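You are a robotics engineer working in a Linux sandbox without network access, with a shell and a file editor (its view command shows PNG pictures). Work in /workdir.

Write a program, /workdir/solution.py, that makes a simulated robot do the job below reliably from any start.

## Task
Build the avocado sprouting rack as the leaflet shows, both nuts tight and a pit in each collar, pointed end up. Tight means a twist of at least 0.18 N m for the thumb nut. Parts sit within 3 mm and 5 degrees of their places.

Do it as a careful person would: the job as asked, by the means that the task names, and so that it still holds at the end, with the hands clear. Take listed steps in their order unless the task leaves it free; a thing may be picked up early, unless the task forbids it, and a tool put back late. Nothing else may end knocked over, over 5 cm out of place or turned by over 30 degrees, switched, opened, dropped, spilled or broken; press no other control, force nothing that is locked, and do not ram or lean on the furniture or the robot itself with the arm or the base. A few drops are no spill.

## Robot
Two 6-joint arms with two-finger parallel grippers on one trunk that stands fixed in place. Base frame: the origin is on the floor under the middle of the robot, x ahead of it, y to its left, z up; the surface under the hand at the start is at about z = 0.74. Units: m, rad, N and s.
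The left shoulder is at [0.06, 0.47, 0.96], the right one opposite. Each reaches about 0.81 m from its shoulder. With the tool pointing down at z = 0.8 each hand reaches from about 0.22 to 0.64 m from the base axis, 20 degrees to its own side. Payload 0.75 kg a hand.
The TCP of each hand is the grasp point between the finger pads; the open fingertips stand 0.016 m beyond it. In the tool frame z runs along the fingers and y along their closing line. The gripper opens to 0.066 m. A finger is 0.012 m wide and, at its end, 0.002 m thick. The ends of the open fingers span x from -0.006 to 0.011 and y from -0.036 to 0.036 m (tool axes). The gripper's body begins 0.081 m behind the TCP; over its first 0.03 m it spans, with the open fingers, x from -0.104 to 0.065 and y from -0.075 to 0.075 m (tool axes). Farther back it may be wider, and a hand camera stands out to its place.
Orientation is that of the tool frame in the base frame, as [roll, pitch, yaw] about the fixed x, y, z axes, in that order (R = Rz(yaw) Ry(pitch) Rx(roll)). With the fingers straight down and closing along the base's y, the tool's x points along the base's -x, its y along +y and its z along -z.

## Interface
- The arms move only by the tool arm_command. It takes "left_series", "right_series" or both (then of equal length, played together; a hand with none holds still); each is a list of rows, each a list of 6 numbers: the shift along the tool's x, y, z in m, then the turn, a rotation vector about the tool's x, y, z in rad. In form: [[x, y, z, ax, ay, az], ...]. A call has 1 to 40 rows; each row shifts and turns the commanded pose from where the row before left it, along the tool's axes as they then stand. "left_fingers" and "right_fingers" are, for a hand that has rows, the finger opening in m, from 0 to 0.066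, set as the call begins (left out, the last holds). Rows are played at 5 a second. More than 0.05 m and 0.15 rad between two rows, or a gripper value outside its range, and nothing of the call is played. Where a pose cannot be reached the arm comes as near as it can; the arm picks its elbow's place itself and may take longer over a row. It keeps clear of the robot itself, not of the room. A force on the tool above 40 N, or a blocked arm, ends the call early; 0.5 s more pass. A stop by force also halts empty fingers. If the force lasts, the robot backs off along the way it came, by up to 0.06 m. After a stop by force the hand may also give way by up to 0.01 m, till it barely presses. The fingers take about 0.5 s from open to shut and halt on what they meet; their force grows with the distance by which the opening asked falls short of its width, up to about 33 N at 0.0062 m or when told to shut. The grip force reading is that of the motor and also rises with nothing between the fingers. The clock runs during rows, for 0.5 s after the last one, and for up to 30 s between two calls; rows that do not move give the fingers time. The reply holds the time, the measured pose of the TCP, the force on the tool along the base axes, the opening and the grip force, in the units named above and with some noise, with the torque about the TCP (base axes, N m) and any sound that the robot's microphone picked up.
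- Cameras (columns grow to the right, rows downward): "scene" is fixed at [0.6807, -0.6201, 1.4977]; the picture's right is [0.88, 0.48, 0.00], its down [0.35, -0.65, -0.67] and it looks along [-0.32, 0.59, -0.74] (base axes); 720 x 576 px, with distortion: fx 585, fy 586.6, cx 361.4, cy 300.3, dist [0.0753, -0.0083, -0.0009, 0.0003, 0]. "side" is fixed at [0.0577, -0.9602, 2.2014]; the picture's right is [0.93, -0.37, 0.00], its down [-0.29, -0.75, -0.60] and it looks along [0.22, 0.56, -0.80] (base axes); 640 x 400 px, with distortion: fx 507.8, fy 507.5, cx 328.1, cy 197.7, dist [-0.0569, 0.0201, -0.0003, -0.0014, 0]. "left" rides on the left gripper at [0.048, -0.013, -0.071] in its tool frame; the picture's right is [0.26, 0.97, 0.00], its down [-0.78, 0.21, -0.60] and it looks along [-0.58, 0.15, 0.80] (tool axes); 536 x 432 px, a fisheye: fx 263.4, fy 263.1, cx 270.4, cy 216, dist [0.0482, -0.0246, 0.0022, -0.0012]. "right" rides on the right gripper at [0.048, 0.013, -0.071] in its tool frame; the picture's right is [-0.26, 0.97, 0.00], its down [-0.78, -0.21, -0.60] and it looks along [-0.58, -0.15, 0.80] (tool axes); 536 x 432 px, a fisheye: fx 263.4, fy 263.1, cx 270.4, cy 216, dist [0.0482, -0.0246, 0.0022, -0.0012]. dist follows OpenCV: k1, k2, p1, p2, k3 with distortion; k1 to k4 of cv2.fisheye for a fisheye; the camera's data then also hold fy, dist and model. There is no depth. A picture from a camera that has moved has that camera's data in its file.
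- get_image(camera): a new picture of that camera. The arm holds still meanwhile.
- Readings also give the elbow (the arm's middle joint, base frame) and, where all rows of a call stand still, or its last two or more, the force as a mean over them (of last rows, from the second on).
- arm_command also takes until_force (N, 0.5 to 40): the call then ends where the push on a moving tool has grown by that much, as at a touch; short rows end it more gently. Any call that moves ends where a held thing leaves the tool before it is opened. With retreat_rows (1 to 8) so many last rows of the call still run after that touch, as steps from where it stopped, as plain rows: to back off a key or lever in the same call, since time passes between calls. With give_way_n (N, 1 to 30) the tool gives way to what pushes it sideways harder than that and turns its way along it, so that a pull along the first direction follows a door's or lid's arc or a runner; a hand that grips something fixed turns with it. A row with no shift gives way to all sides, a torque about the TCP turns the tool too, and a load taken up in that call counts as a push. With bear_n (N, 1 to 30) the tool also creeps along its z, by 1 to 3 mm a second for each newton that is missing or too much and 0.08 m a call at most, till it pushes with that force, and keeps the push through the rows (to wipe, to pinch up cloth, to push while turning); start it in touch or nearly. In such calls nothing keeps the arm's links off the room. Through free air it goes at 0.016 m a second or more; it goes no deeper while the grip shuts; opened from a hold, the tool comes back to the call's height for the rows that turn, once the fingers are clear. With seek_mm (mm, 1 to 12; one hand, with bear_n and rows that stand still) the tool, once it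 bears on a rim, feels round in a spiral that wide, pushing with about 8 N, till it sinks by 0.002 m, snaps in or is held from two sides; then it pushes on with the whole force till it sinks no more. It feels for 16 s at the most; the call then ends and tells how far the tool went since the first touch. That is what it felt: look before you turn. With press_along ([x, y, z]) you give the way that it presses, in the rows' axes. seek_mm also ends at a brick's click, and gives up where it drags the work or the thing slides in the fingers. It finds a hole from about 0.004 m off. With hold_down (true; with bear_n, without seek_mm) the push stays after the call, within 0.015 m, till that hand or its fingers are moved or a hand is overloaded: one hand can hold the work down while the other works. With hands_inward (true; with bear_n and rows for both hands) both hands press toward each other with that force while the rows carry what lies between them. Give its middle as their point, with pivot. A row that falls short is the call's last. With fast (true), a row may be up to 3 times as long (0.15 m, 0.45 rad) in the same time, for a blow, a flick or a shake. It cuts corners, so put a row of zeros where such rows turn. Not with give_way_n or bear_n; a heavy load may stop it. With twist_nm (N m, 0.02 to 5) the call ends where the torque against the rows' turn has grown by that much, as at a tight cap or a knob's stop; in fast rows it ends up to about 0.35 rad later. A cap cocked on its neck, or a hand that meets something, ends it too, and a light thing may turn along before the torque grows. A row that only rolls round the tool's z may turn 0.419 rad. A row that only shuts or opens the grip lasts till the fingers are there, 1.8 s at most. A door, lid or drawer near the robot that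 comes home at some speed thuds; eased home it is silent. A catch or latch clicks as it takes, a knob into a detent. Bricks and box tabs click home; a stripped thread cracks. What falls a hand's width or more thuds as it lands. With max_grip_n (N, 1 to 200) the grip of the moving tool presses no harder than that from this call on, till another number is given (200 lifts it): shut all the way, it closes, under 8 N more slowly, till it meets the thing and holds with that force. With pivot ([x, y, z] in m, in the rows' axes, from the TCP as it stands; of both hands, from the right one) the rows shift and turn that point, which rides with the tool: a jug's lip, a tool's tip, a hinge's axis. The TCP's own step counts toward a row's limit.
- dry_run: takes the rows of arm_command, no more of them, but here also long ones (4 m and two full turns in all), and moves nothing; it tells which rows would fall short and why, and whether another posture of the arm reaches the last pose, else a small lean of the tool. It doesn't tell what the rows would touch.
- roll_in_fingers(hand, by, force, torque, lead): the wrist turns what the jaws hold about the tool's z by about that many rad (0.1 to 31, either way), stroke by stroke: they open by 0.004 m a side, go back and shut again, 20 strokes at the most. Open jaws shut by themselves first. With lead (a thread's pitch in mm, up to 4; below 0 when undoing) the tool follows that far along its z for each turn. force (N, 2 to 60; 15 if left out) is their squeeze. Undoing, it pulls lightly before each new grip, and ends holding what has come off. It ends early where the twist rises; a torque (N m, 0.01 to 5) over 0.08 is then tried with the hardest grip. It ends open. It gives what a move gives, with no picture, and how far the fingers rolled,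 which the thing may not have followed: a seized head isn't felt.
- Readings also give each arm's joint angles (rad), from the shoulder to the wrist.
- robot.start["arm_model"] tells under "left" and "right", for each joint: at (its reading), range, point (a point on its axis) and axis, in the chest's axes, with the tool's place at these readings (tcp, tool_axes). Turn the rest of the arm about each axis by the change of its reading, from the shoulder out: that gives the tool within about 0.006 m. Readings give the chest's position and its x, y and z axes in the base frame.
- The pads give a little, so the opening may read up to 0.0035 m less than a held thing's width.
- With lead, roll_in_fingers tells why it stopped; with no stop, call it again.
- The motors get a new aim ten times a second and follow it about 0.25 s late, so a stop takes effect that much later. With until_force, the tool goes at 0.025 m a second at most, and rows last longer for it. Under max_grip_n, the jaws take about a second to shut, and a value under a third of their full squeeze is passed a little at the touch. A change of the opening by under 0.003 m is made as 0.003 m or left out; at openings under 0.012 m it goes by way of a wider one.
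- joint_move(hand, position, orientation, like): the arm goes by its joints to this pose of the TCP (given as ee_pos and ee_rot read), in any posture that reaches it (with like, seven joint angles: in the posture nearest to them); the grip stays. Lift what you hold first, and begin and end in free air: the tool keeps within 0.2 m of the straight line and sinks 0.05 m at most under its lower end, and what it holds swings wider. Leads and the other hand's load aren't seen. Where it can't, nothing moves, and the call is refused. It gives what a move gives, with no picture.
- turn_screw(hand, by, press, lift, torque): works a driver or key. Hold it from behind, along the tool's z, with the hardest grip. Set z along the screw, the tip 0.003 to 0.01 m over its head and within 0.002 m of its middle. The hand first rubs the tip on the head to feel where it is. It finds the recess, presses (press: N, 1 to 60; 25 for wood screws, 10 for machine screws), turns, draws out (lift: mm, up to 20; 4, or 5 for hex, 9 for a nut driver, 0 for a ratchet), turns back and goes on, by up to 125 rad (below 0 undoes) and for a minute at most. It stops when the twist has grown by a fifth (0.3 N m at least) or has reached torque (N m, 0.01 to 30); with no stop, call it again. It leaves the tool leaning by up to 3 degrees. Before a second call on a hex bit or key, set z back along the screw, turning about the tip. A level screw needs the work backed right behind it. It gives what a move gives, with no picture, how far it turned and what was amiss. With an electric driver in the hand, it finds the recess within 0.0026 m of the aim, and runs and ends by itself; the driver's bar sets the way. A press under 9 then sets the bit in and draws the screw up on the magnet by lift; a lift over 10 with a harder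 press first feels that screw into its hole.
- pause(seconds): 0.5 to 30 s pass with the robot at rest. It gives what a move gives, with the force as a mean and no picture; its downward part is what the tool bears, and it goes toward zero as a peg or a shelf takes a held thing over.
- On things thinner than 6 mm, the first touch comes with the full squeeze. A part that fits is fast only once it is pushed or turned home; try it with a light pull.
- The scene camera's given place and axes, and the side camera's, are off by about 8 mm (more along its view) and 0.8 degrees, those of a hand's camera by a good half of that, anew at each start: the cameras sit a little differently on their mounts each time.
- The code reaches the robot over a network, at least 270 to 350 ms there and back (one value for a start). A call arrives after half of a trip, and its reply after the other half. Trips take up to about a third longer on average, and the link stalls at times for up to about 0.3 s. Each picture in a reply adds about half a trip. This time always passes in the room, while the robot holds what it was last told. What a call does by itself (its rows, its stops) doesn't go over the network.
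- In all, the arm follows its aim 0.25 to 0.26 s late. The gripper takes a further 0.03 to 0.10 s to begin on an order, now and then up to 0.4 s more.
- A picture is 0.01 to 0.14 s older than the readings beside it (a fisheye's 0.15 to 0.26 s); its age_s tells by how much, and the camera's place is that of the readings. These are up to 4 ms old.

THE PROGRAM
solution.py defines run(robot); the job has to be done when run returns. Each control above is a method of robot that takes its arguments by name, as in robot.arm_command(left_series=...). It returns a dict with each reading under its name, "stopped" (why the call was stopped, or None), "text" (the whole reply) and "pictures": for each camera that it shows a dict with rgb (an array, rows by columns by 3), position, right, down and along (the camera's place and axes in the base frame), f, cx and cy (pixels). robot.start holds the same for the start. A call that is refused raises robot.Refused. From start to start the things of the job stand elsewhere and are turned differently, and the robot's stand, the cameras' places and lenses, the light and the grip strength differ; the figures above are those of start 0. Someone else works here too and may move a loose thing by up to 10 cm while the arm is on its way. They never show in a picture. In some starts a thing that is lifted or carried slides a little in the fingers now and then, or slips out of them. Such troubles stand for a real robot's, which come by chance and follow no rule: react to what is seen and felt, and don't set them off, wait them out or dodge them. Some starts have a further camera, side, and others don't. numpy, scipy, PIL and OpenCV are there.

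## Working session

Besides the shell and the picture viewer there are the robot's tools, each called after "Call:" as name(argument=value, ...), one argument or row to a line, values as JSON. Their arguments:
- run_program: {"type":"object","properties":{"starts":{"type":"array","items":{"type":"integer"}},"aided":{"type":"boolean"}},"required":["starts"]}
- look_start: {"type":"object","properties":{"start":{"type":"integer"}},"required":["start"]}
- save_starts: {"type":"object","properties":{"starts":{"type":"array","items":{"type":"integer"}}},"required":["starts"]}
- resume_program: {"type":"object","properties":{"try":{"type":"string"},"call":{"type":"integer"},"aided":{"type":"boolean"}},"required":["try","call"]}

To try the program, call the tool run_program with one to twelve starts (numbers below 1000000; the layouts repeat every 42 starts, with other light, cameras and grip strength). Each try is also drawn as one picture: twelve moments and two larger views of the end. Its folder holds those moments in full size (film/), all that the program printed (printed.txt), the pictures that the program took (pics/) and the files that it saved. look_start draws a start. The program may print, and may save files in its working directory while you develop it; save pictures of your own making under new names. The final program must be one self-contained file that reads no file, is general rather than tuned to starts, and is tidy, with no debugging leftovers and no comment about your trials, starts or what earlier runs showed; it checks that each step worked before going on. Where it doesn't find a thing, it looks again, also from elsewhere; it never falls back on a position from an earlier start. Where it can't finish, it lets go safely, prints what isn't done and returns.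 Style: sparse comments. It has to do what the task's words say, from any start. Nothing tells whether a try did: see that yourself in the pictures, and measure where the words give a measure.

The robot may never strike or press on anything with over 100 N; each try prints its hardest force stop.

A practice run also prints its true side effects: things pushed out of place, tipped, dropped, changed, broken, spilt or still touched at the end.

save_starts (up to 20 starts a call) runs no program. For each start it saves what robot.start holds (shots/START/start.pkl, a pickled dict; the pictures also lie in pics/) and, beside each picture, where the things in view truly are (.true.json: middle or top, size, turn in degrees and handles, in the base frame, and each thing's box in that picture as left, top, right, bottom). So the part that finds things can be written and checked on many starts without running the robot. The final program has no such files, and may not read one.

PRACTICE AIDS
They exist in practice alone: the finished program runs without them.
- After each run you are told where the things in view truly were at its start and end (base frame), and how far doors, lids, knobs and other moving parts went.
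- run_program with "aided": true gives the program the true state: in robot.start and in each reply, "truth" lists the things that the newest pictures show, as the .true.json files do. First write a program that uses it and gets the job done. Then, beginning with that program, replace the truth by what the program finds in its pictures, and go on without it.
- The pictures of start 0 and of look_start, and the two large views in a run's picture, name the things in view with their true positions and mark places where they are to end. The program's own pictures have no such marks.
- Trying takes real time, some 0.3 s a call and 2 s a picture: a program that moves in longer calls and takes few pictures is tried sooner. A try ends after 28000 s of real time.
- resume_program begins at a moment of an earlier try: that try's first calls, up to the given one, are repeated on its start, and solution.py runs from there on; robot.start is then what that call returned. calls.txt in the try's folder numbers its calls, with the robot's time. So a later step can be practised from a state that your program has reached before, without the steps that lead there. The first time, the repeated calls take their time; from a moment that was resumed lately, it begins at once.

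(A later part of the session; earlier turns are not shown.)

```bash
cd /workdir; cat src/h_find.py src/j_plan.py src/d_view.py; cat dev/rv.py
```

```text
# ---------------------------------------------------------------- finding things

# Each material's range of tones (log red/green, log blue/green, log green, all against the table's), and its blur.
TONES = {"table": ((0, 0, 0.1), (0.02, 0, -0.3), 0.04),
         "base": ((0.12, -0.08, -0.6), (0.14, -0.1, -1.2), 0.05),
         "rail": ((0.36, -0.23, -0.6), (0.5, -0.39, -1.3), 0.045),
         "post": ((0.43, -0.56, -0.45), (0.51, -0.7, -0.85), 0.045),
         "nut": ((0.38, -0.9, 0), (0.5, -1.5, -0.8), 0.16),
         "vase": ((-0.3, -0.3, -0.9), (0.08, -0.5, -0.7), 0.17),
         "pit": ((0.52, -0.47, -0.6), (0.59, -0.63, -1.1), 0.045),
         "red": ((0.8, -0.2, -0.7), (1.5, -0.55, -1.5), 0.15),
         "blue": ((0, 0.27, -0.5), (-0.45, 0.58, -1.15), 0.11),
         "yellow": ((0.33, -0.9, 0), (0.4, -2.2, -0.4), 0.14),
         "white": ((0.13, -0.1, 0.3), (0.17, -0.15, 0.1), 0.045)}
COLLARS = ("yellow", "blue", "white", "red")
SHAPES = {"base": BASE, "rail": RAIL, "post": POST, "nut": NUT, "vase": VASE, "pit": PIT, **dict.fromkeys(COLLARS, COLLAR)}
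BENCH = np.array([[0.2, -0.62], [0.76, 0.54]])
CELL = 2.5 * MM
CLEAR, SURE, FAIR = 0.73, 0.68, 0.6


def name(kind):
    return f"{kind} collar" if kind in COLLARS else kind


def grid(low, high, z, cell=CELL):
    x, y = np.meshgrid(np.arange(low[0], high[0], cell), np.arange(low[1], high[1], cell), indexing="ij")
    return np.dstack([x, y, np.full_like(x, z)])


def table_colour(views):
    points = grid((0.38, -0.2), (0.62, 0.2), TABLE, 0.01).reshape(-1, 3)
    colours = np.concatenate([v.colours(v.project(points))[v.shows(v.project(points))] for v in views])
    blue = colours[:, 2] - colours[:, 0] / 2
    return np.median(colours[blue > np.median(blue)], 0)


def likeness(kind, points, views, others=(), slack=1):
    """How much, from 0 to 1, the pictures show a material at each point."""
    a, b, blur = TONES[kind]
    scale = np.array([blur, blur, 0.25]) * slack
    flat = points.reshape(-1, 3)
    total, count = np.zeros(len(flat)), np.full(len(flat), 0.1)
    for view in views:
        offset = flat - view.pose.p
        at = np.flatnonzero((offset @ view.pose.R[:, 2] > 0.4 * norm(offset)) & (norm(offset) < 0.45))
        pixels = view.project(flat[at])
        shown = view.shows(pixels)
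        for thing in others:
            shown[shown] = ~thing.hides(flat[at[shown]], view.pose.p)
        at = at[shown]
        light = np.log((view.colours(pixels[shown]) + 8) / (view.white + 8))
        tone, line = (light[:, [0, 2, 1]] - light[:, 1:2] * [1, 1, 0] - a) / scale, np.subtract(b, a) / scale
        miss = tone - np.clip(tone @ line / (line @ line), 0, 1)[:, None] * line
        weight = (0.25 / np.maximum(norm(offset[at]), 0.15)) ** 2
        total[at] += weight * np.exp(-0.5 * (miss ** 2).sum(1))
        count[at] += weight
    return (total / count).reshape(points.shape[:-1])


def resting(shape, R, place):
    """The pose of a shape that is turned so and lies on a place."""
    middle = R @ shape.box.mean(0)
    return Pose(place - np.r_[middle[:2], (shape.points @ R[2]).min()], R)


def aslant():
    return [rot_z(heading * DEG) @ rot_y(lean * DEG) for heading in range(0, 180, 30) for lean in (35, 60, 85, 120, 145)]


def stances(shape, fallen):
    """The ways a shape can rest, each in all its turns."""
    if shape in (BASE, RAIL):
        return [[rot_z(a * DEG) for a in range(-180, 0, 4)]]
    on_side = [rot_z(a * DEG) @ rot_y(np.pi / 2) for a in range(0, 360, 15)]
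    ways = [[rot_z(a * DEG) for a in range(0, 90 if shape is POST else 1, 15)], on_side, [rot_y(np.pi)]]
    return ways[:1 if not fallen else 3 if shape in (NUT, COLLAR) else 2]


def candidates(kind, turns, height, maps, others):
    """Yields a thing at the free places where its colour fills its shape and ends there, the best first."""
    shape, scores = SHAPES[kind], []
    poses = [resting(shape, R, UP * height) for R in turns]
    for pose in poses:
        corners = pose @ shape.hull
        size, radius = np.ptp(corners[:, 2]), (abs(corners[:, :2]).max(0) // CELL + 6) * CELL
        score, levels = 1, (0.8,) if size < 0.03 else (0.3, 0.7) if size < 0.1 else (0.08, 0.5, 0.92)
        for z in (round(height + share * size, 3) for share in levels):
            distance = shape.distance(pose.inv @ grid(-radius, radius + CELL / 2, z), holes=shape is not VASE)
            inside, around = distance < 0, (distance > 3 * MM) & (distance < 12 * MM)
            match = cv2.filter2D(maps(z), -1, inside / inside.sum() - around / around.sum(), borderType=cv2.BORDER_REPLICATE)
            score = score * np.maximum(match, 0) ** (1 / len(levels))
        scores.append(score)
    best, which, places = np.max(scores, 0), np.argmax(scores, 0), grid(*BENCH, 0)
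    while best.max() > 0.04:
        at = np.unravel_index(best.argmax(), best.shape)
        best[norm(places - places[at]) < max(0.018, shape.box[1, 1])] = 0
        guess = Thing(kind, shape, poses[which[at]].shifted(places[at]))
        if not overlaps(guess, others):
            yield guess


def nearest(views, point, count=8):
    """Copies of the closest views that show a point."""
    showing = [view for view in views if view.shows(view.project(point))]
    return [copy.copy(view) for view in sorted(showing, key=lambda view: norm(view.pose.p - point))[:count]]


def tint(thing, views, others):
    """How much the pictures show a thing's colour where it is thought to be."""
    shares = likeness(thing.kind, thing.pose @ thing.shape.inside, views, [t for t in others if t is not thing], 2)
    return np.sort(shares)[len(shares) // 2:].mean()


def overlaps(thing, others):
    points = thing.pose @ thing.shape.inside
    return any((other.shape.distance(other.pose.inv @ points, holes=other.shape is not VASE) < 0).mean() > 0.35
               for other in others if other is not thing)


def verify(guess, tilt, views, others):
    """Fits of a guessed thing, also turned in the ways that its colour does not tell apart."""
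    lying, fits = 0.5 < guess.pose.lean < 2.6, []
    for yaw in (0, 180) if lying else (0, 30, -30) if guess.shape is POST else (0,):
        thing = Thing(guess.kind, guess.shape, spun(guess.pose, yaw * DEG, guess.middle))
        close, lever = nearest(views, thing.middle), thing.pose.p - thing.middle
        if len(close) >= 3:
            angle = 8 if lying else tilt
            search(thing, close, spread([7, 7, 4], [angle, angle, 8], lever=lever), others)
            refine({thing: spread(3, [2 * angle, 2 * angle, 3], lever=lever)}, close, others)
            thing.tint = tint(thing, close, others)
            fits.append(thing)
    return [fit for fit in fits if fit.tint > 0.15]


def distinct(fits):
    """The best fit at each place, the best first."""
    kept = []
    for fit in sorted(fits, key=lambda fit: -fit.merit):
        if all(norm(fit.middle - other.middle) > 0.03 for other in kept):
            kept.append(fit)
    return kept


def find(kind, count, heights, fallen, views, others):
    """Fits of things of a kind where it looks most like them; the search widens while fewer than a count are clear."""
    shape, fits = SHAPES[kind], []
    maps = functools.cache(lambda z: likeness(kind, grid(*BENCH, z), views, slack=1 if kind == "vase" else 2))
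    ranks = itertools.zip_longest(*(candidates(kind, turns, z, maps, others) for turns in stances(shape, fallen) for z in heights))
    for rank, guesses in enumerate(itertools.islice(ranks, count + (7 if fallen else 14))):
        fits += [fit for guess in guesses if guess for fit in verify(guess, 0.5, views, others)]
        if rank > count and sum(fit.merit > CLEAR for fit in distinct(fits)) >= count:
            return fits
    if fallen and shape not in (BASE, RAIL):
        for vague in [fit for fit in distinct(fits) if fit.merit <= CLEAR and fit.tint > 0.5][:2]:
            guesses = (Thing(kind, shape, resting(shape, R, np.r_[vague.middle[:2], heights[0]])) for R in aslant())
            fits += [fit for guess in guesses for fit in verify(guess, 0.5, views, others)]
    return fits

# ---------------------------------------------------------------- planning

REACH = 0.595
PAD = np.array([3.2, 0, 10.7]) * MM
NEVER = 1e3
NUT_OPENING = 0.042

Grip = collections.namedtuple("Grip", "height force ways")
GRIPS = {POST: Grip(42, 200, 4), RAIL: Grip(9.5, 200, 1), NUT: Grip(15, 15, 24), VASE: Grip(96, 15, 24),
         COLLAR: Grip(17, 15, 24), PIT: Grip(22, 200, 24)}


def holds(shape, more=False):
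    """Tool poses in a part's frame, one of each kind that its symmetry tells apart; more serve in tight places or after a fall."""
    height, tilts = GRIPS[shape].height * MM, (0, 10, 20, 25, 30, 35, 40, 45, 50)
    if shape is RAIL:
        places = itertools.product((-146, -66, 0, 66, 146), (-90, 90), np.arange(0, 51, 2.5) if more else tilts)
        return [tool_pose([x * MM, 0, height], heading * DEG, tilt * DEG) @ Pose(-PAD) for x, heading, tilt in places]
    ways = [tool_pose(UP * height, 0, tilt * DEG) @ Pose(-PAD) for tilt in tilts]
    if more:
        middle, skews = (BALL, (0, -25, 25)) if shape is PIT else (UP * shape.inside[:, 2].mean(), (0,))
        back = {PIT: 5.5, COLLAR: 2, NUT: 2}.get(shape, 0) * MM
        for skew, sign, tilt in itertools.product(skews, (1, -1), (15, 30, 40, 45, 50, 70, 90, 110, 130, 135, 140, 165)):
            ways.append(Pose(middle, turn([skew * DEG, 0, 0])) @ tool_pose(0 * UP, 0, sign * tilt * DEG) @ Pose(-PAD - UP * back))
    return ways


def span(shape, hold):
    """A part's width between the pads."""
    across = np.arange(-33, 33.1, 0.5) * MM
    distance = shape.distance(hold @ (PAD + across[:, None] * [0, 1, 0]), holes=shape is RAIL)
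    return np.ptp(across[distance < max(distance.min(), 0) + 0.3 * MM])


def opening(width):
    return min(round(width / MM) + 16, 66) * MM


def strain(hand, pose):
    """The cost of an arm's posture: stretched, near a joint's end, or with a straight wrist."""
    q = inverse(hand, pose)
    reach = norm(pose.p - pose.R[:, 2] * HAND - shoulder(hand))
    if q is None or reach > REACH:
        return NEVER
    room = min(*(q - Q_LOW), *(Q_HIGH - q))
    return NEVER if room < 0 else (max(reach - 0.56, 0) / 0.025) ** 2 + (max(0.4 - room, 0) / 0.23) ** 2 + 0.04 * q[5] ** 2


def forearm(hand, q):
    return Thing("arm", LIMB, Pose(chain(hand, q)[1][2], rot_z(q[0]) @ rot_y(q[1] + q[2])))


def within_reach(hand, pose):
    """The pose, drawn towards the shoulder as far as the arm's length asks."""
    wrist = pose.p - pose.R[:, 2] * HAND - shoulder(hand)
    beyond = norm(wrist[:2]) - np.sqrt(max((REACH + 2 * MM) ** 2 - wrist[2] ** 2, 0))
    return pose.shifted(-unit(wrist * [1, 1, 0]) * max(beyond, 0))


class Planner:
    def __init__(self, scene):
        self.scene, self.tried = scene, []

    def effort(self, hand, pose):
        """The cost of a pose: its strain, and its likeness to poses that ended in trouble."""
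        likenesses = (np.exp(-(norm(pose.p - t.p) / 0.06) ** 2 - (3 - (pose.R * t.R).sum()) / 0.1) for t in self.tried)
        return strain(hand, pose) + sum(likenesses)

    def has_room(self, pose, others):
        """Whether an open hand stays well clear of everything at a pose."""
        return self.scene.clearance(pose @ gripper(66).points, gripper(66).room, also=others) > 0.018

    def best_turn(self, hand, thing, pose, hold, lift):
        """The cheapest of the turns about its axis with which a hold reaches a part at a pose, and its cost."""
        turns = [upright((0, 0, 0), a) for a in np.linspace(0, 2 * np.pi, GRIPS[thing.shape].ways, endpoint=False)]
        tools = [pose @ turned @ hold for turned in turns]
        costs = [max(self.effort(hand, tool), strain(hand, tool.shifted(UP * lift))) + ((np.pi - tool.lean) / 0.6) ** 2
                 + (tool.R[2, 1] / 0.15) ** 2 if tool.lean > 2.1 else NEVER for tool in tools]
        best = (NEVER, None)
        for i in np.argsort(costs):
            if costs[i] >= min(best[0], 20):
                break
            bulk = gripper(round(opening(span(thing.shape, hold)) / MM))
            gap = self.scene.clearance(tools[i] @ bulk.points, bulk.room, [thing])
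            if gap > 1.2 * MM:
                best = min(best, (costs[i] + 3 * (max(0.012 - gap, 0) / 0.008) ** 2, turns[i]), key=lambda b: b[0])
        return best

    def delivery(self, hand, thing, hold, stops):
        """The cost of the best stop for a part that is held so, the stop, and the part's turn there."""
        best = (NEVER, None, None)
        for onward, stop in sorted(stops, key=lambda s: s[0]):
            if onward < best[0]:
                cost, turned = self.best_turn(hand, thing, stop.pose, hold, stop.fit.depth * MM + 0.012)
                lopsided = (norm(hold @ PAD * [1, 1, 0]) / 0.08) ** 2 * bool(stop.supports)
                best = min(best, (cost + lopsided + onward, stop, turned), key=lambda b: b[0])
        return best

    def ways(self, thing, stops, more):
        """Each hand and hold with the cost of the way on, the cheapest first."""
        ways = [(self.delivery(hand, thing, hold, stops)[0], hand, hold) for hand in SIDE for hold in holds(thing.shape, more)]
        return sorted(ways, key=lambda way: way[0])

    def pick(self, thing, pose, ways):
        """The cost of the best way from a pose on, its hand, and the hand's pose in the part's frame."""
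        best = (NEVER, None, None)
        for onward, hand, hold in ways:
            if onward < best[0]:
                cost, turned = self.best_turn(hand, thing, pose, hold, 0.025)
                best = min(best, (cost + onward, hand, turned and turned @ hold), key=lambda b: b[0])
        return best

    def stops(self, thing, seat, more):
        """The seat, and places to stand a part or to lay it down on the way, each with the cost of the way on."""
        stops = [(0, seat)]
        stages = [([seat.pose.R], 4, more and thing.shape is RAIL)]
        stages += [(turns[::2], 2, True) for turns in stances(thing.shape, more)[1:]]
        for turns, count, odd in stages:
            ways = self.ways(thing, stops, odd)
            spots = [spot for R in turns for spot in self.scene.spots(thing, R, count)]
            stops += [stop for stop in ((4 + self.pick(thing, spot.pose, ways)[0], spot) for spot in spots) if stop[0] < NEVER]
        return stops

    def plan(self, things, seat):
        """Which of some parts to take to a seat, the hand and its hold, and the stops on the way."""
        things = sorted(things, key=lambda thing: norm(thing.pose.p - seat.pose.p))
        in_the_way = [thing for thing in things if thing.shape.distance(seat.pose.inv @ thing.hull, holes=False).min() < 2 * MM]
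        for more, thing in itertools.product((False, True), in_the_way or things):
            if more or thing.pose.lean < 0.35:
                stops = self.stops(thing, seat, more)
                _, hand, hold = self.pick(thing, thing.pose, self.ways(thing, stops, more))
                if hand:
                    say(f'pick {thing.kind} by {hand} cost {_:.1f} tilt {180 - hold.lean / DEG:.0f} heading {(thing.pose @ hold).yaw / DEG % 360 - 180:.0f} lean {thing.pose.lean / DEG:.0f}')  # dev
                    return thing, hand, hold, stops
        raise Failed(f"no hand can bring a {name(seat.kind)} to its place" if things else f"a {name(seat.kind)} is missing")

    def onward(self, arm, seat, direct):
        """Stops that a hand can get to with what it holds; at worst places to put it down as it hangs."""
        for more in (False, True):
            stops = self.stops(arm.held, seat, more)[not direct:]
            if self.delivery(arm.hand, arm.held, arm.hold, stops)[1]:
                return stops
        spots = [spot for a in range(0, 360, 45) for spot in self.scene.spots(arm.held, rot_z(a * DEG) @ arm.held.pose.R, 3)]
        drop = max(arm.held.hull[:, 2].min() - (arm.pose @ arm.body.shape.points)[:, 2].min() + 4 * MM, 0)
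        return [(0, Spot(spot.pose.shifted(UP * drop))) for spot in spots]

    def stroke(self, nut):
        """The hand that can turn a nut farthest at a time, its hold, and the headings of one clockwise stroke."""
        best, bulk = (0, None), gripper(round(NUT_OPENING / MM))
        for hand, hold in itertools.product(SIDE, holds(NUT)):
            def free(heading):
                tool = upright(nut.pose.p, heading) @ hold
                return strain(hand, tool) < 2.5 and self.scene.clearance(tool @ bulk.points, bulk.room, [nut]) > 2 * MM

            ahead, steps = np.arctan2(*(nut.pose.p - shoulder(hand))[1::-1]), np.arange(0, 135, 5) * DEG
            headings = [*itertools.takewhile(free, ahead + steps)][::-1] + [*itertools.takewhile(free, ahead - steps)][1:]
            best = max(best, (len(headings) * hold.lean ** 3, hand, hold, headings), key=lambda b: b[0])
        if best[1] is None or len(best[3]) < 6:
            raise Failed("no hand can turn the nut")
        return best[1:]

    def route(self, arm, goal, others):
        """Joint angles that lead out, up, across and in to a pose, and by how much they fall short of the room wanted."""
        points, room = arm.bulk()

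        def gap(q):
            at = np.vstack([arm.errors.tool(q) @ points, forearm(arm.hand, q).pose @ LIMB.points[::5]])
            return self.scene.clearance(at, np.r_[room, np.zeros(len(at) - len(room))], [arm.held], others)

        @functools.cache
        def leg(pose, level, way):
            aside = (0 * UP, -0.08 * pose.R[:, 2], 0.12 * unit((shoulder(arm.hand) - pose.p) * [1, 1, 0]))[way]
            out = pose.shifted(aside)
            rise = max(self.scene.table + level - (out @ points)[:, 2].min(), 0)
            poses = [pose.shifted(aside * share) for share in np.linspace(0, 1, 5 * bool(way), endpoint=False)]
            poses += [out.shifted(UP * z) for z in np.linspace(0, rise, 1 + int(rise / 0.02 + 0.9))]
            path = [arm.errors.joints(within_reach(arm.hand, p), None) for p in poses]
            if any(q is None for q in path) or abs(np.diff(path, axis=0)).max(initial=0) > 1:
                return NEVER, path
            gaps = np.array([gap(q) for q in path])
            wanted = np.minimum(0.016, gaps[0] + 3 * MM * np.arange(len(path))) - 2 * MM
            return (wanted - gaps).max() + (NEVER if gaps.min() < min(gaps[0] - MM, MM) else 0), path

        start, best = arm.pose, (0.012, None)
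        near = norm(goal.p - start.p) < 0.03 and norm(goal.minus(start)[3:]) < 0.2
        ways = [(0, 0)] if arm.held else sorted(itertools.product(range(3), repeat=2), key=sum)
        for (out, into), level in itertools.product(ways, (0, 0.135, 0.16, 0.19, 0.22, 0.26, 0.1, 0.07)[0 if near else 1:]):
            (short, first), (shorter, last) = leg(start, level, out), leg(goal, level, into)
            if max(short, shorter) < best[0]:
                first = [arm.q] + first[1:]
                across = np.linspace(first[-1], last[-1], 2 + int(abs(first[-1] - last[-1]) @ [12, 9, 7, 4, 4, 4]))[1:-1]
                short = max(short, shorter, *((0.004 if near else 0.014) - gap(q) for q in across))
                best = min(best, (short, [*first[1:], *across, *last[::-1]]), key=lambda b: b[0])
                if short < best[0] + 1e-9: told = (level, out, into)  # dev
                if short < MM:
                    break
        if best[1] is None:
            raise NoWay(f"the {arm.hand} hand finds no free way")
        say(f'    route {arm.hand} level {told[0]} slack {-best[0] / MM:.0f} rows {len(best[1])} ways {told[1:]}')  # dev
        return best

    def viewpoint(self, arm, points, subjects=(), others=(), eyes=(), slope=30):
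        """The way to where a hand camera sees points from close by, and across the lines from other eyes."""
        mount, centre, options = arm.errors.mount, points.mean(0), []
        for dip, droop in itertools.product((15, 30, 45, 60), (-15, 0, 15)):
            level = tool_pose((0, 0, 0), 0, (54 - dip + droop) * DEG).R
            aim = np.arctan2(*(level @ mount.R[:, 2])[1::-1])
            for bearing, distance in itertools.product(np.arange(0, 360, 20) * DEG, (0.15, 0.18, 0.22, 0.28)):
                sight, R = rot_z(bearing) @ rot_y(dip * DEG)[:, 0], rot_z(bearing - aim) @ level
                pose = Pose(centre - distance * sight - R @ mount.p, R)
                alike = sum((sight @ unit(centre - eye)) ** 2 for eye in eyes)
                cost = self.effort(arm.hand, pose) + distance / 0.05 + ((dip - slope) / 20) ** 2 + abs(droop) / 40 + 4 * alike
                options.append((cost, pose))
        best = (NEVER, None)
        blocks = [thing for thing in self.scene.things if thing not in subjects] + list(others[:1])
        for cost, pose in sorted(options, key=lambda o: o[0]):
            if cost >= best[0]:
                break
            if self.has_room(pose, others):
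                cost += 10 * np.any([thing.hides(points, pose @ mount.p) for thing in blocks], 0).mean()
                if cost < best[0]:
                    with contextlib.suppress(NoWay):
                        short, path = self.route(arm, pose, others)
                        best = min(best, (cost + max(short - MM, 0) / MM, path), key=lambda b: b[0])
        if best[1] is None:
            raise NoWay(f"the {arm.hand} hand finds no place to look from")
        return best[1]


# ---------------------------------------------------------------- pictures

# Sections of a finger in the tool frame: z, x from, x to, and y from, y to beyond half the opening.
FINGER = np.array([[15.7, -1.5, 8.3, -0.2, 2], [0, -7, 11.3, 1.4, 8.5], [-15, -12.5, 14.3, 2.9, 15],
                   [-27, -18, 16.5, 4.1, 20], [-38, -28, 24.5, 5.3, 25], [-48, -28, 24, 6.3, 28],
                   [-73, -23, 19, 7, 30]]) * MM
FINGER_EDGES = np.array([[[-1.5, -0.17, 15.7], [-19.8, 4.96, -34.3]], [[0, -0.17, 15.7], [6.7, -0.17, 15.7]],
                         [[8.24, 1.93, 15.7], [14.25, 15, -14.3]]]) * MM


def finger_corners(width):
    """Corners of both fingers' sections: (finger, section, corner, xyz)."""
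    one = FINGER[:, [[1, 3, 0], [1, 4, 0], [2, 4, 0], [2, 3, 0]]] + [0, width / 2, 0]
    return np.array([one, one * [1, -1, 1]])


class View:
    """A hand camera's picture with its lens and its pose."""

    def __init__(self, picture, arm):
        self.rgb = np.ascontiguousarray(picture["rgb"], np.float32)
        self.focal = np.array([picture["f"], picture["fy"]])
        self.middle = np.array([picture["cx"], picture["cy"]])
        self.dist = picture["dist"]
        self.hand, self.width, self.white = arm.hand, arm.width, arm.white
        q = inverse(arm.hand, camera_reading(picture) @ arm.errors.nominal_mount.inv, arm.q)
        self.q = arm.q if q is None else q
        self.pose = arm.errors.camera(self.q)
        self.blocked = arm.rig.arms[OTHER[arm.hand]].body
        self.mask(arm.errors.mount)

    def stretch(self, angle):
        k, a2 = self.dist, angle * angle
        return 1 + a2 * (k[0] + a2 * (k[1] + a2 * (k[2] + a2 * k[3])))

    def pixels(self, local):
        r = np.hypot(local[..., 0], local[..., 1]) + 1e-12
        angle = np.arctan2(r, local[..., 2])
        return self.middle + self.focal * local[..., :2] * (angle * self.stretch(np.minimum(angle, 1.4)) / r)[..., None]

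    def project(self, points):
        return self.pixels((points - self.pose.p) @ self.pose.R)

    def rays(self, pixels):
        xy = (pixels - self.middle) / self.focal
        r = angle = norm(xy) + 1e-12
        for _ in range(6):
            angle = r / self.stretch(angle)
        return np.concatenate([xy * (np.sin(angle) / r)[..., None], np.cos(angle)[..., None]], -1)

    def mask(self, mount, margin=3):
        """Marks the pixels that show neither the fingers nor the lens's dark corners."""
        free = np.zeros(self.rgb.shape[:2], np.uint8)
        cv2.circle(free, np.int32(self.middle), int(1.09 * self.focal[0]), 1, -1)
        corners = finger_corners(self.width)
        rings = np.concatenate([corners, (corners + np.roll(corners, 1, 2)) / 2], 2)
        for finger in self.pixels(mount.inv @ rings):
            for pair in zip(finger, finger[1:]):
                cv2.fillConvexPoly(free, cv2.convexHull(np.int32(np.concatenate(pair) + 0.5)), 0)
        free[-25:] = 0
        self.free = cv2.erode(free, np.ones((2 * margin + 1,) * 2, np.uint8), borderValue=0)

    def shows(self, pixels):
        at = np.clip(pixels + 0.5, 0, np.array(self.free.shape[::-1]) - 1).astype(int)
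        return self.free[at[..., 1], at[..., 0]] > 0

    def colours(self, pixels):
        flat = np.float32(pixels).reshape(-1, 2)
        rows = np.resize(flat, (len(flat) // 256 + 1, 256, 2))
        colours = cv2.remap(self.rgb, rows, None, cv2.INTER_LINEAR).reshape(-1, 3)
        return colours[:len(flat)].reshape(*pixels.shape[:-1], 3)


class Edges:
    """The contrast across the picture of a model's edges, up to some pixels to either side."""

    def __init__(self, view, points, tangents, reach):
        self.view, self.points, self.reach = view, points, reach
        self.at = view.project(points)
        moved = (view.project(points[:, None] + 1e-5 * np.eye(3)) - self.at[:, None]) / 1e-5
        along = unit(np.einsum("nij,ni->nj", moved, tangents))
        self.across = along[:, ::-1] * [1, -1]
        self.slopes = np.einsum("nij,nj->ni", moved, self.across)
        line = self.at[:, None] + np.arange(-reach - 2, reach + 3)[:, None] * self.across[:, None]
        strip = view.colours(line[:, :, None] + np.array([-1.5, 0, 1.5])[:, None] * along[:, None, None]).mean(2)
        self.contrast = norm(strip[:, 2:] - strip[:, :-2]) / (norm(strip).mean(1, keepdims=True) + 40)

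    def by_pose(self, origin):
        return np.hstack([self.slopes, np.cross(self.points - origin, self.slopes)])

    def nearest(self):
        """Offset in pixels and strength, from 0 to 1, of the likeliest edge for each point."""
        before, here, after = self.contrast[:, :-2], self.contrast[:, 1:-1], self.contrast[:, 2:]
        offsets = np.arange(-self.reach, self.reach + 1)
        strength = (here >= before) * (here > after) * here ** 2 / (here ** 2 + 0.06 ** 2)
        best = np.arange(len(here)), (strength * np.sqrt(here) * np.exp(-2 * (offsets / self.reach) ** 2)).argmax(1)
        a, b, c = before[best], here[best], after[best]
        return offsets[best[1]] + np.clip((c - a) / (2 * (2 * b - a - c) + 1e-9), -0.5, 0.5), strength[best]


def finger_equations(view, mount, reach):
    """Normal equations in the camera's seat from the outlines of the open fingers."""
    view.pose = mount
    lines = np.concatenate([(FINGER_EDGES + [0, view.width / 2, 0]) * [1, s, 1] for s in (1, -1)])
    points = np.linspace(lines[:, 0], lines[:, 1], 14)[1:-1].reshape(-1, 3)
    edges = Edges(view, points, np.tile(lines[:, 1] - lines[:, 0], (12, 1)), reach)
    offset, strength = edges.nearest()
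    J, weight = edges.by_pose(mount.p), strength / (0.35 ** 2 + (2 * offset / reach) ** 2)
    return J.T * weight @ J, J.T @ (weight * offset)


"""views of a run, rebuilt from its pics and a checkpoint"""
from offl import *
import glob,os,json,sol
def cks(run): return sorted(int(os.path.basename(f)[:-4]) for f in glob.glob(f'/workdir/runs/{run}/ck/*.pkl'))
def job(run,n): return undump(f'/workdir/runs/{run}/ck/{n}.pkl')
def views(run,J,lo,hi):
    V=[]
    for f in sorted(glob.glob(f'/workdir/runs/{run}/pics/*.png'),key=lambda f:int(os.path.basename(f).split('_')[0])):
        n,h=os.path.basename(f)[:-4].split('_')
        if h in SIDE and lo<int(n)<=hi:
            p=json.load(open(f[:-4]+'.json'));p['rgb']=cv2.imread(f)[...,::-1];a=J.arms[h]
            q=inverse(h,camera_reading(p)@a.errors.nominal_mount.inv)
            v=View(p,a);v.q=q;v.pose=a.errors.camera(q);v.width=OPEN;v.mask(a.errors.mount);v.n=int(n)
            v.blocked=Thing('hand',gripper(66),tool_pose([.3,.38*SIDE[h],1.02],0));V.append(v)
    return V
def sheet(V,things,others=(),size=300,cols=5,radius=None):
    T=[overlay(v,things,others,size,radius=radius)[...,::-1] for v in V];T+=[0*T[0]]*(-len(T)%cols)
    return np.vstack([np.hstack(T[i:i+cols]) for i in range(0,len(T),cols)])
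```

```bash
cd /workdir; cat dev/fake.py; cat dev/hooks.py; cat dev/t_job.py; cat dev/build.py; cat dev/ed.py; ls
```

```text
"""kinematic dry run of the whole job on truth layouts"""
from offl import *
import sol,json
from colstat import SH
KIND={'slate':'base','walnut':'rail','rack':'post','glass':'vase','avocado':'pit'}
class Fake:
    Refused=Exception
    def __init__(s,start): s.start=start;s.last=dict(start);s.n=0;s.rows=0;s.pose={h:tool_reading(start,h) for h in SIDE}
    def arm_command(s,**k):
        s.n+=1;r=s.last=dict(s.last)
        for h in SIDE:
            if h+'_series' not in k: continue
            a=s.job.arms[h];s.rows+=len(k[h+'_series']);q=a.order+a.sag(a.order)-np.clip(a.lead,-FRICTION,FRICTION)*0;T=forward(h,q)
            if (abs(q[[0,3,5]])>3).any() or q[1]>1.215 or q[2]<.3 or not .08<q[4]<2.15: say('LIMIT',q)
            r[h+'_ee_pos']=T.p;r[h+'_ee_rot']=Rotation.from_matrix(T.R).as_euler('xyz');g=SIDE[h];r[h+'_joint angles']=[g*q[0],q[1],0,q[2],g*q[3],q[4],g*q[5]]
            if h+'_fingers' in k: r[h+'_grip_width']=k[h+'_fingers'] or s.job.width
        r['stopped']=None;r['text']='';r['left_torque']=r['right_torque']=[0,0,0]
        if 'twist_nm' in k:
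            if any(t.kind=='nut' and not t.finished and t.run>6.2*MM for t in s.job.seats): r['stopped']='torque grew'
        return r
class Dry(Job):
    def look(s,arm): v=View.__new__(View);v.q=arm.q;v.pose=arm.errors.camera(arm.q);return v
    def grip(s,arm,thing,hold,force): s.width=span(thing.shape,hold);Job.grip(s,arm,thing,hold,force)
    def recover(s,t): raise SystemError
def setup(n,mod=None):
    rng=np.random.default_rng(n);jit=n>=20;n%=20
    st=pickle.load(open(f'/workdir/shots/{n}/start.pkl','rb'));R=Fake(st);J=R.job=Dry(R);S=J.scene
    for t in json.load(open(f'/workdir/shots/{n}/pics/000_scene.true.json'))['things']+sum((json.load(open(f'/workdir/shots/{n}/pics/000_{c}.true.json'))['things'] for c in SIDE),[]):
        k=t['name'].split()[0];k=KIND.get(k,k)
        if k in SH and all(norm(u.pose.p[:2]-t['centre'][:2])>.01 for u in S.things): S.things.append(Thing(k,SH[k],upright([*t['centre'][:2],t['foot_top_z'][0]],t['yaw']*DEG)))
    for t in S.of('post'): S.things.append(Thing('nut',NUT,upright([*(t.pose@[0,-.07,0])[:2],.744])))
    if jit:
        b,r=S.of('base')[0],S.of('rail')[0];d=np.r_[rng.uniform(-.01,.02),rng.uniform(-.02,.02),0]
        for k in range(99):
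            B=Pose(b.pose.p+d,rot_z(rng.uniform(-102,-80)*DEG));Rr=Pose(r.pose.p+d+np.r_[rng.uniform(-.015,.015),rng.uniform(-.02,.02),0],rot_z(rng.uniform(-108,-75)*DEG))
            if BASE.distance(B.inv@(Rr@RAIL.hull)).min()>.02: b.pose,r.pose=B,Rr;break
        for t in S.things:
            if t not in (b,r): t.pose=t.pose.shifted(d*[.5,1,1])
    a,b=(p.pose for p in S.of('post'));S.things.append(Thing('holder',HOLDER,upright((a.p+b.p)/2,np.arctan2(*(b.p-a.p)[1::-1]))))
    base=S.of('base')[0].pose;G=grid(*BENCH,TABLE);edge=min(base.p[0]-.15,.32)
    S.bare=np.maximum(np.minimum(G[...,0]-edge,.17-abs(G[...,1]-base.p[1])),0)
    b=S.of('base')[0];S.things.remove(b);S.base.pose=S.home=b.pose;S.things.append(S.base)
    def locate(t,roots,v,sup=()):
        for u in (t,*sup): u.__dict__.update(seen=100,support=1)
        if t.shape is NUT and t.seat: t.pose=t.seat.pose
        return True
    S.locate=locate;S.lost=[];S.review=lambda *a:None
    if mod: mod(S,rng)
    for a in J.arms.values(): a.move(tool_pose([*a.pose.p[:2],1.02],0));J.park(a)
    return J,R
def one(n,mod=None):
    sol.FRICTION[:]=1e-6
    J,R=setup(n,mod);sol.DEV.out=open(f'/workdir/tmp/dry{n}.txt','w');t=time.time();miss={k:n-len(J.scene.of(k)) for k,n in PARTS.items() if n!=len(J.scene.of(k))}
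    try: J.build();res='ok'
    except SystemError as e: res='FAIL'
    L=open(f'/workdir/tmp/dry{n}.txt').read().split('\n')
    return f'{n} {miss or ""} {res} {time.time()-t:.0f}s calls {R.n} rows {R.rows} minslack {min(int(l.split()[5]) for l in L if "route" in l)} '+' '.join('{}{}:{}/{}'.format(w[1][:2],w[3][0].upper(),w[7],w[5]) for w in (l.split() for l in L if l.startswith('pick')))+' '+' | '.join(l.replace('tighten by ','') for l in L if l.startswith(('tighten','TROUBLE','LIMIT')))
if __name__=='__main__':
    from multiprocessing import Pool
    for r in Pool(2).imap(one,list(map(int,sys.argv[1:])) or range(20)): print(r,flush=True)
import pickle,os,time,sys,traceback
np.set_printoptions(precision=4,suppress=True,linewidth=200)
class DEV: out=None;robot=None;n=0;t0=time.time();last=None;truths=[]
def say(*a):
    if DEV.out: print(*a,file=DEV.out,flush=True)
class Recorder:
    def __init__(s,robot,n=0):
        s._r=robot; s.start=robot.start; s.Refused=robot.Refused; s.n=n; s.f=open('calls.log','w')
    def __getattr__(s,n):
        def f(**k):
            r=getattr(s._r,n)(**k); s.n+=1
            if n=='get_image' and r.get('truth'): DEV.truths=(DEV.truths+[r['truth']])[-4:]
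            if n!='get_image': print(s.n,n,{a:(len(b) if 'series' in a else b) for a,b in k.items()},'|',' '.join(l for l in r['text'].split('\n') if not l.startswith(('chest','left_elbow','right_elbow')) and 'allow a turn' not in l),file=s.f,flush=True)
            extra=[l for l in r['text'].split('\n') if n!='get_image' and not l.startswith(('chest','left_','right_','t:','stops so far')) and 'allow a turn' not in l]
            if r.get('stopped') or extra: say(f'   [#{s.n} {n}]',r.get('stopped'),extra)
            return r
        return f
def _names(): return {k:v for k,v in globals().items() if isinstance(v,Shape) or (isinstance(v,type) and v.__module__==Pose.__module__)}
class _P(pickle.Pickler):
    def persistent_id(s,o):
        if isinstance(o,Recorder): return 'robot'
        if isinstance(o,Gripper): return 'gripper'
        if isinstance(o,(Shape,type)):
            for k,v in _names().items():
                if v is o: return k
class _U(pickle.Unpickler):
    def persistent_load(s,k): return DEV.robot if k=='robot' else gripper(66) if k=='gripper' else globals().get(k,Job)
def dump(o,path):
    with open(path,'wb') as f:_P(f).dump(o)
def undump(path): return _U(open(path,'rb')).load()
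def checkpoint(job):
    if not DEV.robot: return
    os.makedirs('ck',exist_ok=True);dump(job,f'ck/{DEV.robot.n}.pkl');say(f'--- checkpoint {DEV.robot.n} t={job.rig.last["t"]} real={time.time()-DEV.t0:.0f}')
def overlay(v,things,others,size=400,gamma=.7,centre=None,radius=None):
    t=things[-1];c=t.middle if centre is None else centre;r=radius or norm(t.shape.box[1]-t.shape.box[0])/2+.008
    uv=v.project(c+r*np.r_[np.eye(3),-np.eye(3)])
    lo=np.maximum(uv.min(0),0);hi=np.minimum(uv.max(0),[536,432]);c=(lo+hi)/2;s=size/max((hi-lo).max(),20)
    A=np.float32([[s,0,size/2-s*c[0]],[0,s,size/2-s*c[1]]])
    im=cv2.warpAffine((255*(v.rgb/255)**gamma).astype(np.uint8),A,(size,size),flags=cv2.INTER_CUBIC)
    for t in things:
        o=t.outline(v,others)
        if len(o[0])==0: continue
        e=t.edges(v,o,3);off,st=e.nearest()
        for p,g in zip((e.at-c)*s+size/2,st*np.exp(-off**2)): cv2.circle(im,(int(round(p[0])),int(round(p[1]))),1,(0,255,0) if g>.4 else (255,0,60),-1)
    return im
def show(roots,before,views,things):
    if not DEV.robot: return
    n=DEV.robot.n;os.makedirs('ov',exist_ok=True)
    r=lambda v:' '.join(f'{x:.1f}' for x in v)
    say(f'      fit#{n}',' | '.join(f'{t.kind} {t.support:.2f}/{t.seen}/{t.tint:.2f} [{r((t.middle-before[t]@t.shape.box.mean(0))/MM)}] [{r(t.pose.minus(before[t])[3:]/DEG)}]' for t in roots))
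    cv2.imwrite(f'ov/{n}.jpg',np.hstack([overlay(v,list(roots),things) for v in views[:4]])[...,::-1])
    W=[copy.copy(v) for v in views]
    for v in W: v.rgb=v.rgb.astype(np.uint8)
    dump((roots,before,W,things),f'ov/{n}.pkl')
_send=Arm.send
def _logged(s,orders,*a,**k):
    q0,o0=s.q,s.order;r=_send(s,orders,*a,**k)
    if DEV.robot:
        with open('servo.log','a') as f: print(DEV.robot.n,int(s.hand=='left'),len(orders),int(s.held is not None),sys._getframe(1).f_code.co_name,*(f'{x:.5f}' for x in np.r_[q0,o0,orders[max(len(orders)-4,0)],s.order,s.q]),file=f)
    return r
Arm.send=_logged
WORD={'base':'base','rail':'rail','post':'post','nut':'nut','vase':'vase','pit':'avocado','red':'red','blue':'blue','white':'white','yellow':'yellow'}
def true_of(thing):
    for T in DEV.truths[::-1]:
        T=T['things'] if isinstance(T,dict) else T
        c=[t for t in T if WORD[thing.kind] in t['name'] and norm(np.array(t['centre'])-thing.middle)<.03]
        if c: return min(c,key=lambda t:norm(np.array(t['centre'])-thing.middle))
def report(label,thing,stop):
    rel=stop.pose.inv@thing.pose;off=(stop.pose.inv@thing.middle-thing.shape.box.mean(0))/MM;t=true_of(thing);more=''
    if t:
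        more=f"true tilt {t['tilt']} z {t['centre'][2]}"
        for s in stop.supports:
            u=true_of(s)
            if u and s.shape in (VASE,COLLAR): more+=f" off {np.round(1e3*(np.array(t['centre'])-u['centre'])[:2])} its tilt {u['tilt']}"
    say(label,thing.kind,'off',off.round(1),f'lean {rel.lean/DEG:.1f}',(rel.R[:2,2]/DEG).round(1),'holds' if not stop.supports or stop.holds(thing) else 'ASKEW',more)
def verdict(job):
    T={}
    for c in ('left','right','scene'):
        r=job.rig.call('get_image',camera=c).get('truth') or []
        for t in (r['things'] if isinstance(r,dict) else r): T[t['name'],tuple(np.round(t['centre'],2))]=t
    T=list(T.values());B=[t for t in T if 'base' in t['name']];R=[t for t in T if 'rail' in t['name']]
    if not B: return
    b=upright(B[0]['centre'],B[0]['yaw']*DEG);rows=[]
    for t in sorted(T,key=lambda t:(t['name'].split()[-1],-t['centre'][1])):
        p=(b.inv@np.array(t['centre']))/MM;x=min([*SLOTS,*SOCKETS,0],key=lambda x:abs(x-p[0]))
        rows.append(f"{t['name'].split()[-1][:3]}{x}:{p[0]-x:.0f},{p[1]:.0f},z{t['centre'][2]*1e3:.0f},t{t['tilt']}")
    say('VERDICT',' '.join(rows))
def begin(robot):
    DEV.out=open('out.txt','w');DEV.t0=time.time()
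    if robot.start['t']>0:
        tr,n=open('/workdir/dev/resume.txt').read().split();DEV.robot=Recorder(robot,int(n));job=undump(f'/workdir/runs/{tr}/ck/{n}.pkl');job.rig.last={**job.rig.last,**robot.start};job.troubles=0
    else: DEV.robot=Recorder(robot);job=Job(DEV.robot)
    return job
def run(robot):
    job=begin(robot)
    try: job.build()
    except Exception: say(traceback.format_exc());print(traceback.format_exc()[-100:])
    try: job.wind_up();verdict(job)
    except Exception: say(traceback.format_exc());print(traceback.format_exc()[-100:])
    say('END',job.rig.last['t'],round(time.time()-DEV.t0),round(time.process_time()))
"""build.py [devfile]: src/*.py + dev/hooks.py + tail -> solution.py; `build.py final` strips the dev lines"""
import glob,sys
s=''.join(open(f).read() for f in sorted(glob.glob('/workdir/src/*.py'))).rstrip()+'\n'
hooks=open('/workdir/dev/hooks.py').read()
open('/workdir/dev/sol.py','w').write(s+'\n\n'+hooks)
if sys.argv[1:]==['final']: s=''.join(l for l in s.splitlines(True) if not l.rstrip().endswith('# dev'))
else: s+='\n\n'+hooks+''.join('\n\n'+open(f).read() for f in (sys.argv[1:] or ['/workdir/dev/t_job.py']))
open('/workdir/solution.py','w').write(s)
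def sub(p,old,new,n=1):
    s=open(p).read();assert s.count(old)>=1,(p,old);assert n!=1 or s.count(old)==1,(p,old,s.count(old));open(p,'w').write(s.replace(old,new))
def between(p,a,b,new):
    s=open(p).read();i=s.index(a);j=s.index(b,i) if b else len(s);open(p,'w').write(s[:i]+new+s[j:])
cache
dev
pics
runs
shots
solution.py
src
start0
tmp
```

```bash
cd /workdir; ls pics start0/pics runs | head -80; ls runs/034_start20 | head -20; ls tmp | head -80
```

```text
pics:

runs:
002_start1
003_start0
004_start0
005_start1
005_start15
005_start5
005_start8
027_start1
027_start2
028_start3
028_start4
028_start5
028_start6
028_start8
028_start9
029_start0
029_start1
029_start10
029_start11
029_start2
029_start3
029_start4
029_start5
029_start6
029_start7
029_start8
029_start9
030_start0
030_start1
030_start10
030_start12
030_start15
030_start17
030_start19
030_start2
030_start4
030_start6
030_start8
030_start9
031_start0
031_start1
031_start11
031_start12
031_start15
031_start17
031_start19
031_start2
031_start3
031_start4
031_start7
031_start8
032_start10
032_start12
032_start13
032_start14
032_start16
032_start18
032_start2
032_start4
032_start5
032_start6
032_start8
032_start9
033_start42
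033_start43
033_start45
033_start48
033_start49
033_start53
033_start55
033_start56
033_start57
033_start59
033_start60
033_start61
034_start20
034_start21
calls.log
calls.txt
ck
film
film.png
out.txt
ov
pics
printed.txt
servo.log
solution.py
a.png
b.png
before.npy
blocked.pkl
c.txt
dry.txt
dry0.txt
dry1.txt
dry10.txt
dry11.txt
dry12.txt
dry13.txt
dry14.txt
dry15.txt
dry16.txt
dry17.txt
dry18.txt
dry19.txt
dry2.txt
dry20.txt
dry21.txt
dry22.txt
dry23.txt
dry24.txt
dry25.txt
dry26.txt
dry27.txt
dry3.txt
dry4.txt
dry5.txt
dry6.txt
dry7.txt
dry8.txt
dry9.txt
e1.py
e2.py
e3.py
e4.py
e5.py
e6.py
e7.py
f9.pkl
fsets.pkl
insp.pkl
leaf.png
leafs.png
leafs.py
m_a.png
m_b.png
m_c.png
mon.txt
mont.py
ov_base.pkl
ov_collar.pkl
ov_nut.pkl
ov_pit.pkl
ov_post.pkl
ov_rail.pkl
ov_vase.pkl
placed.npy
src_030
src_031
src_032
src_033
src_034
tab.py
z1.txt
z2.txt
```

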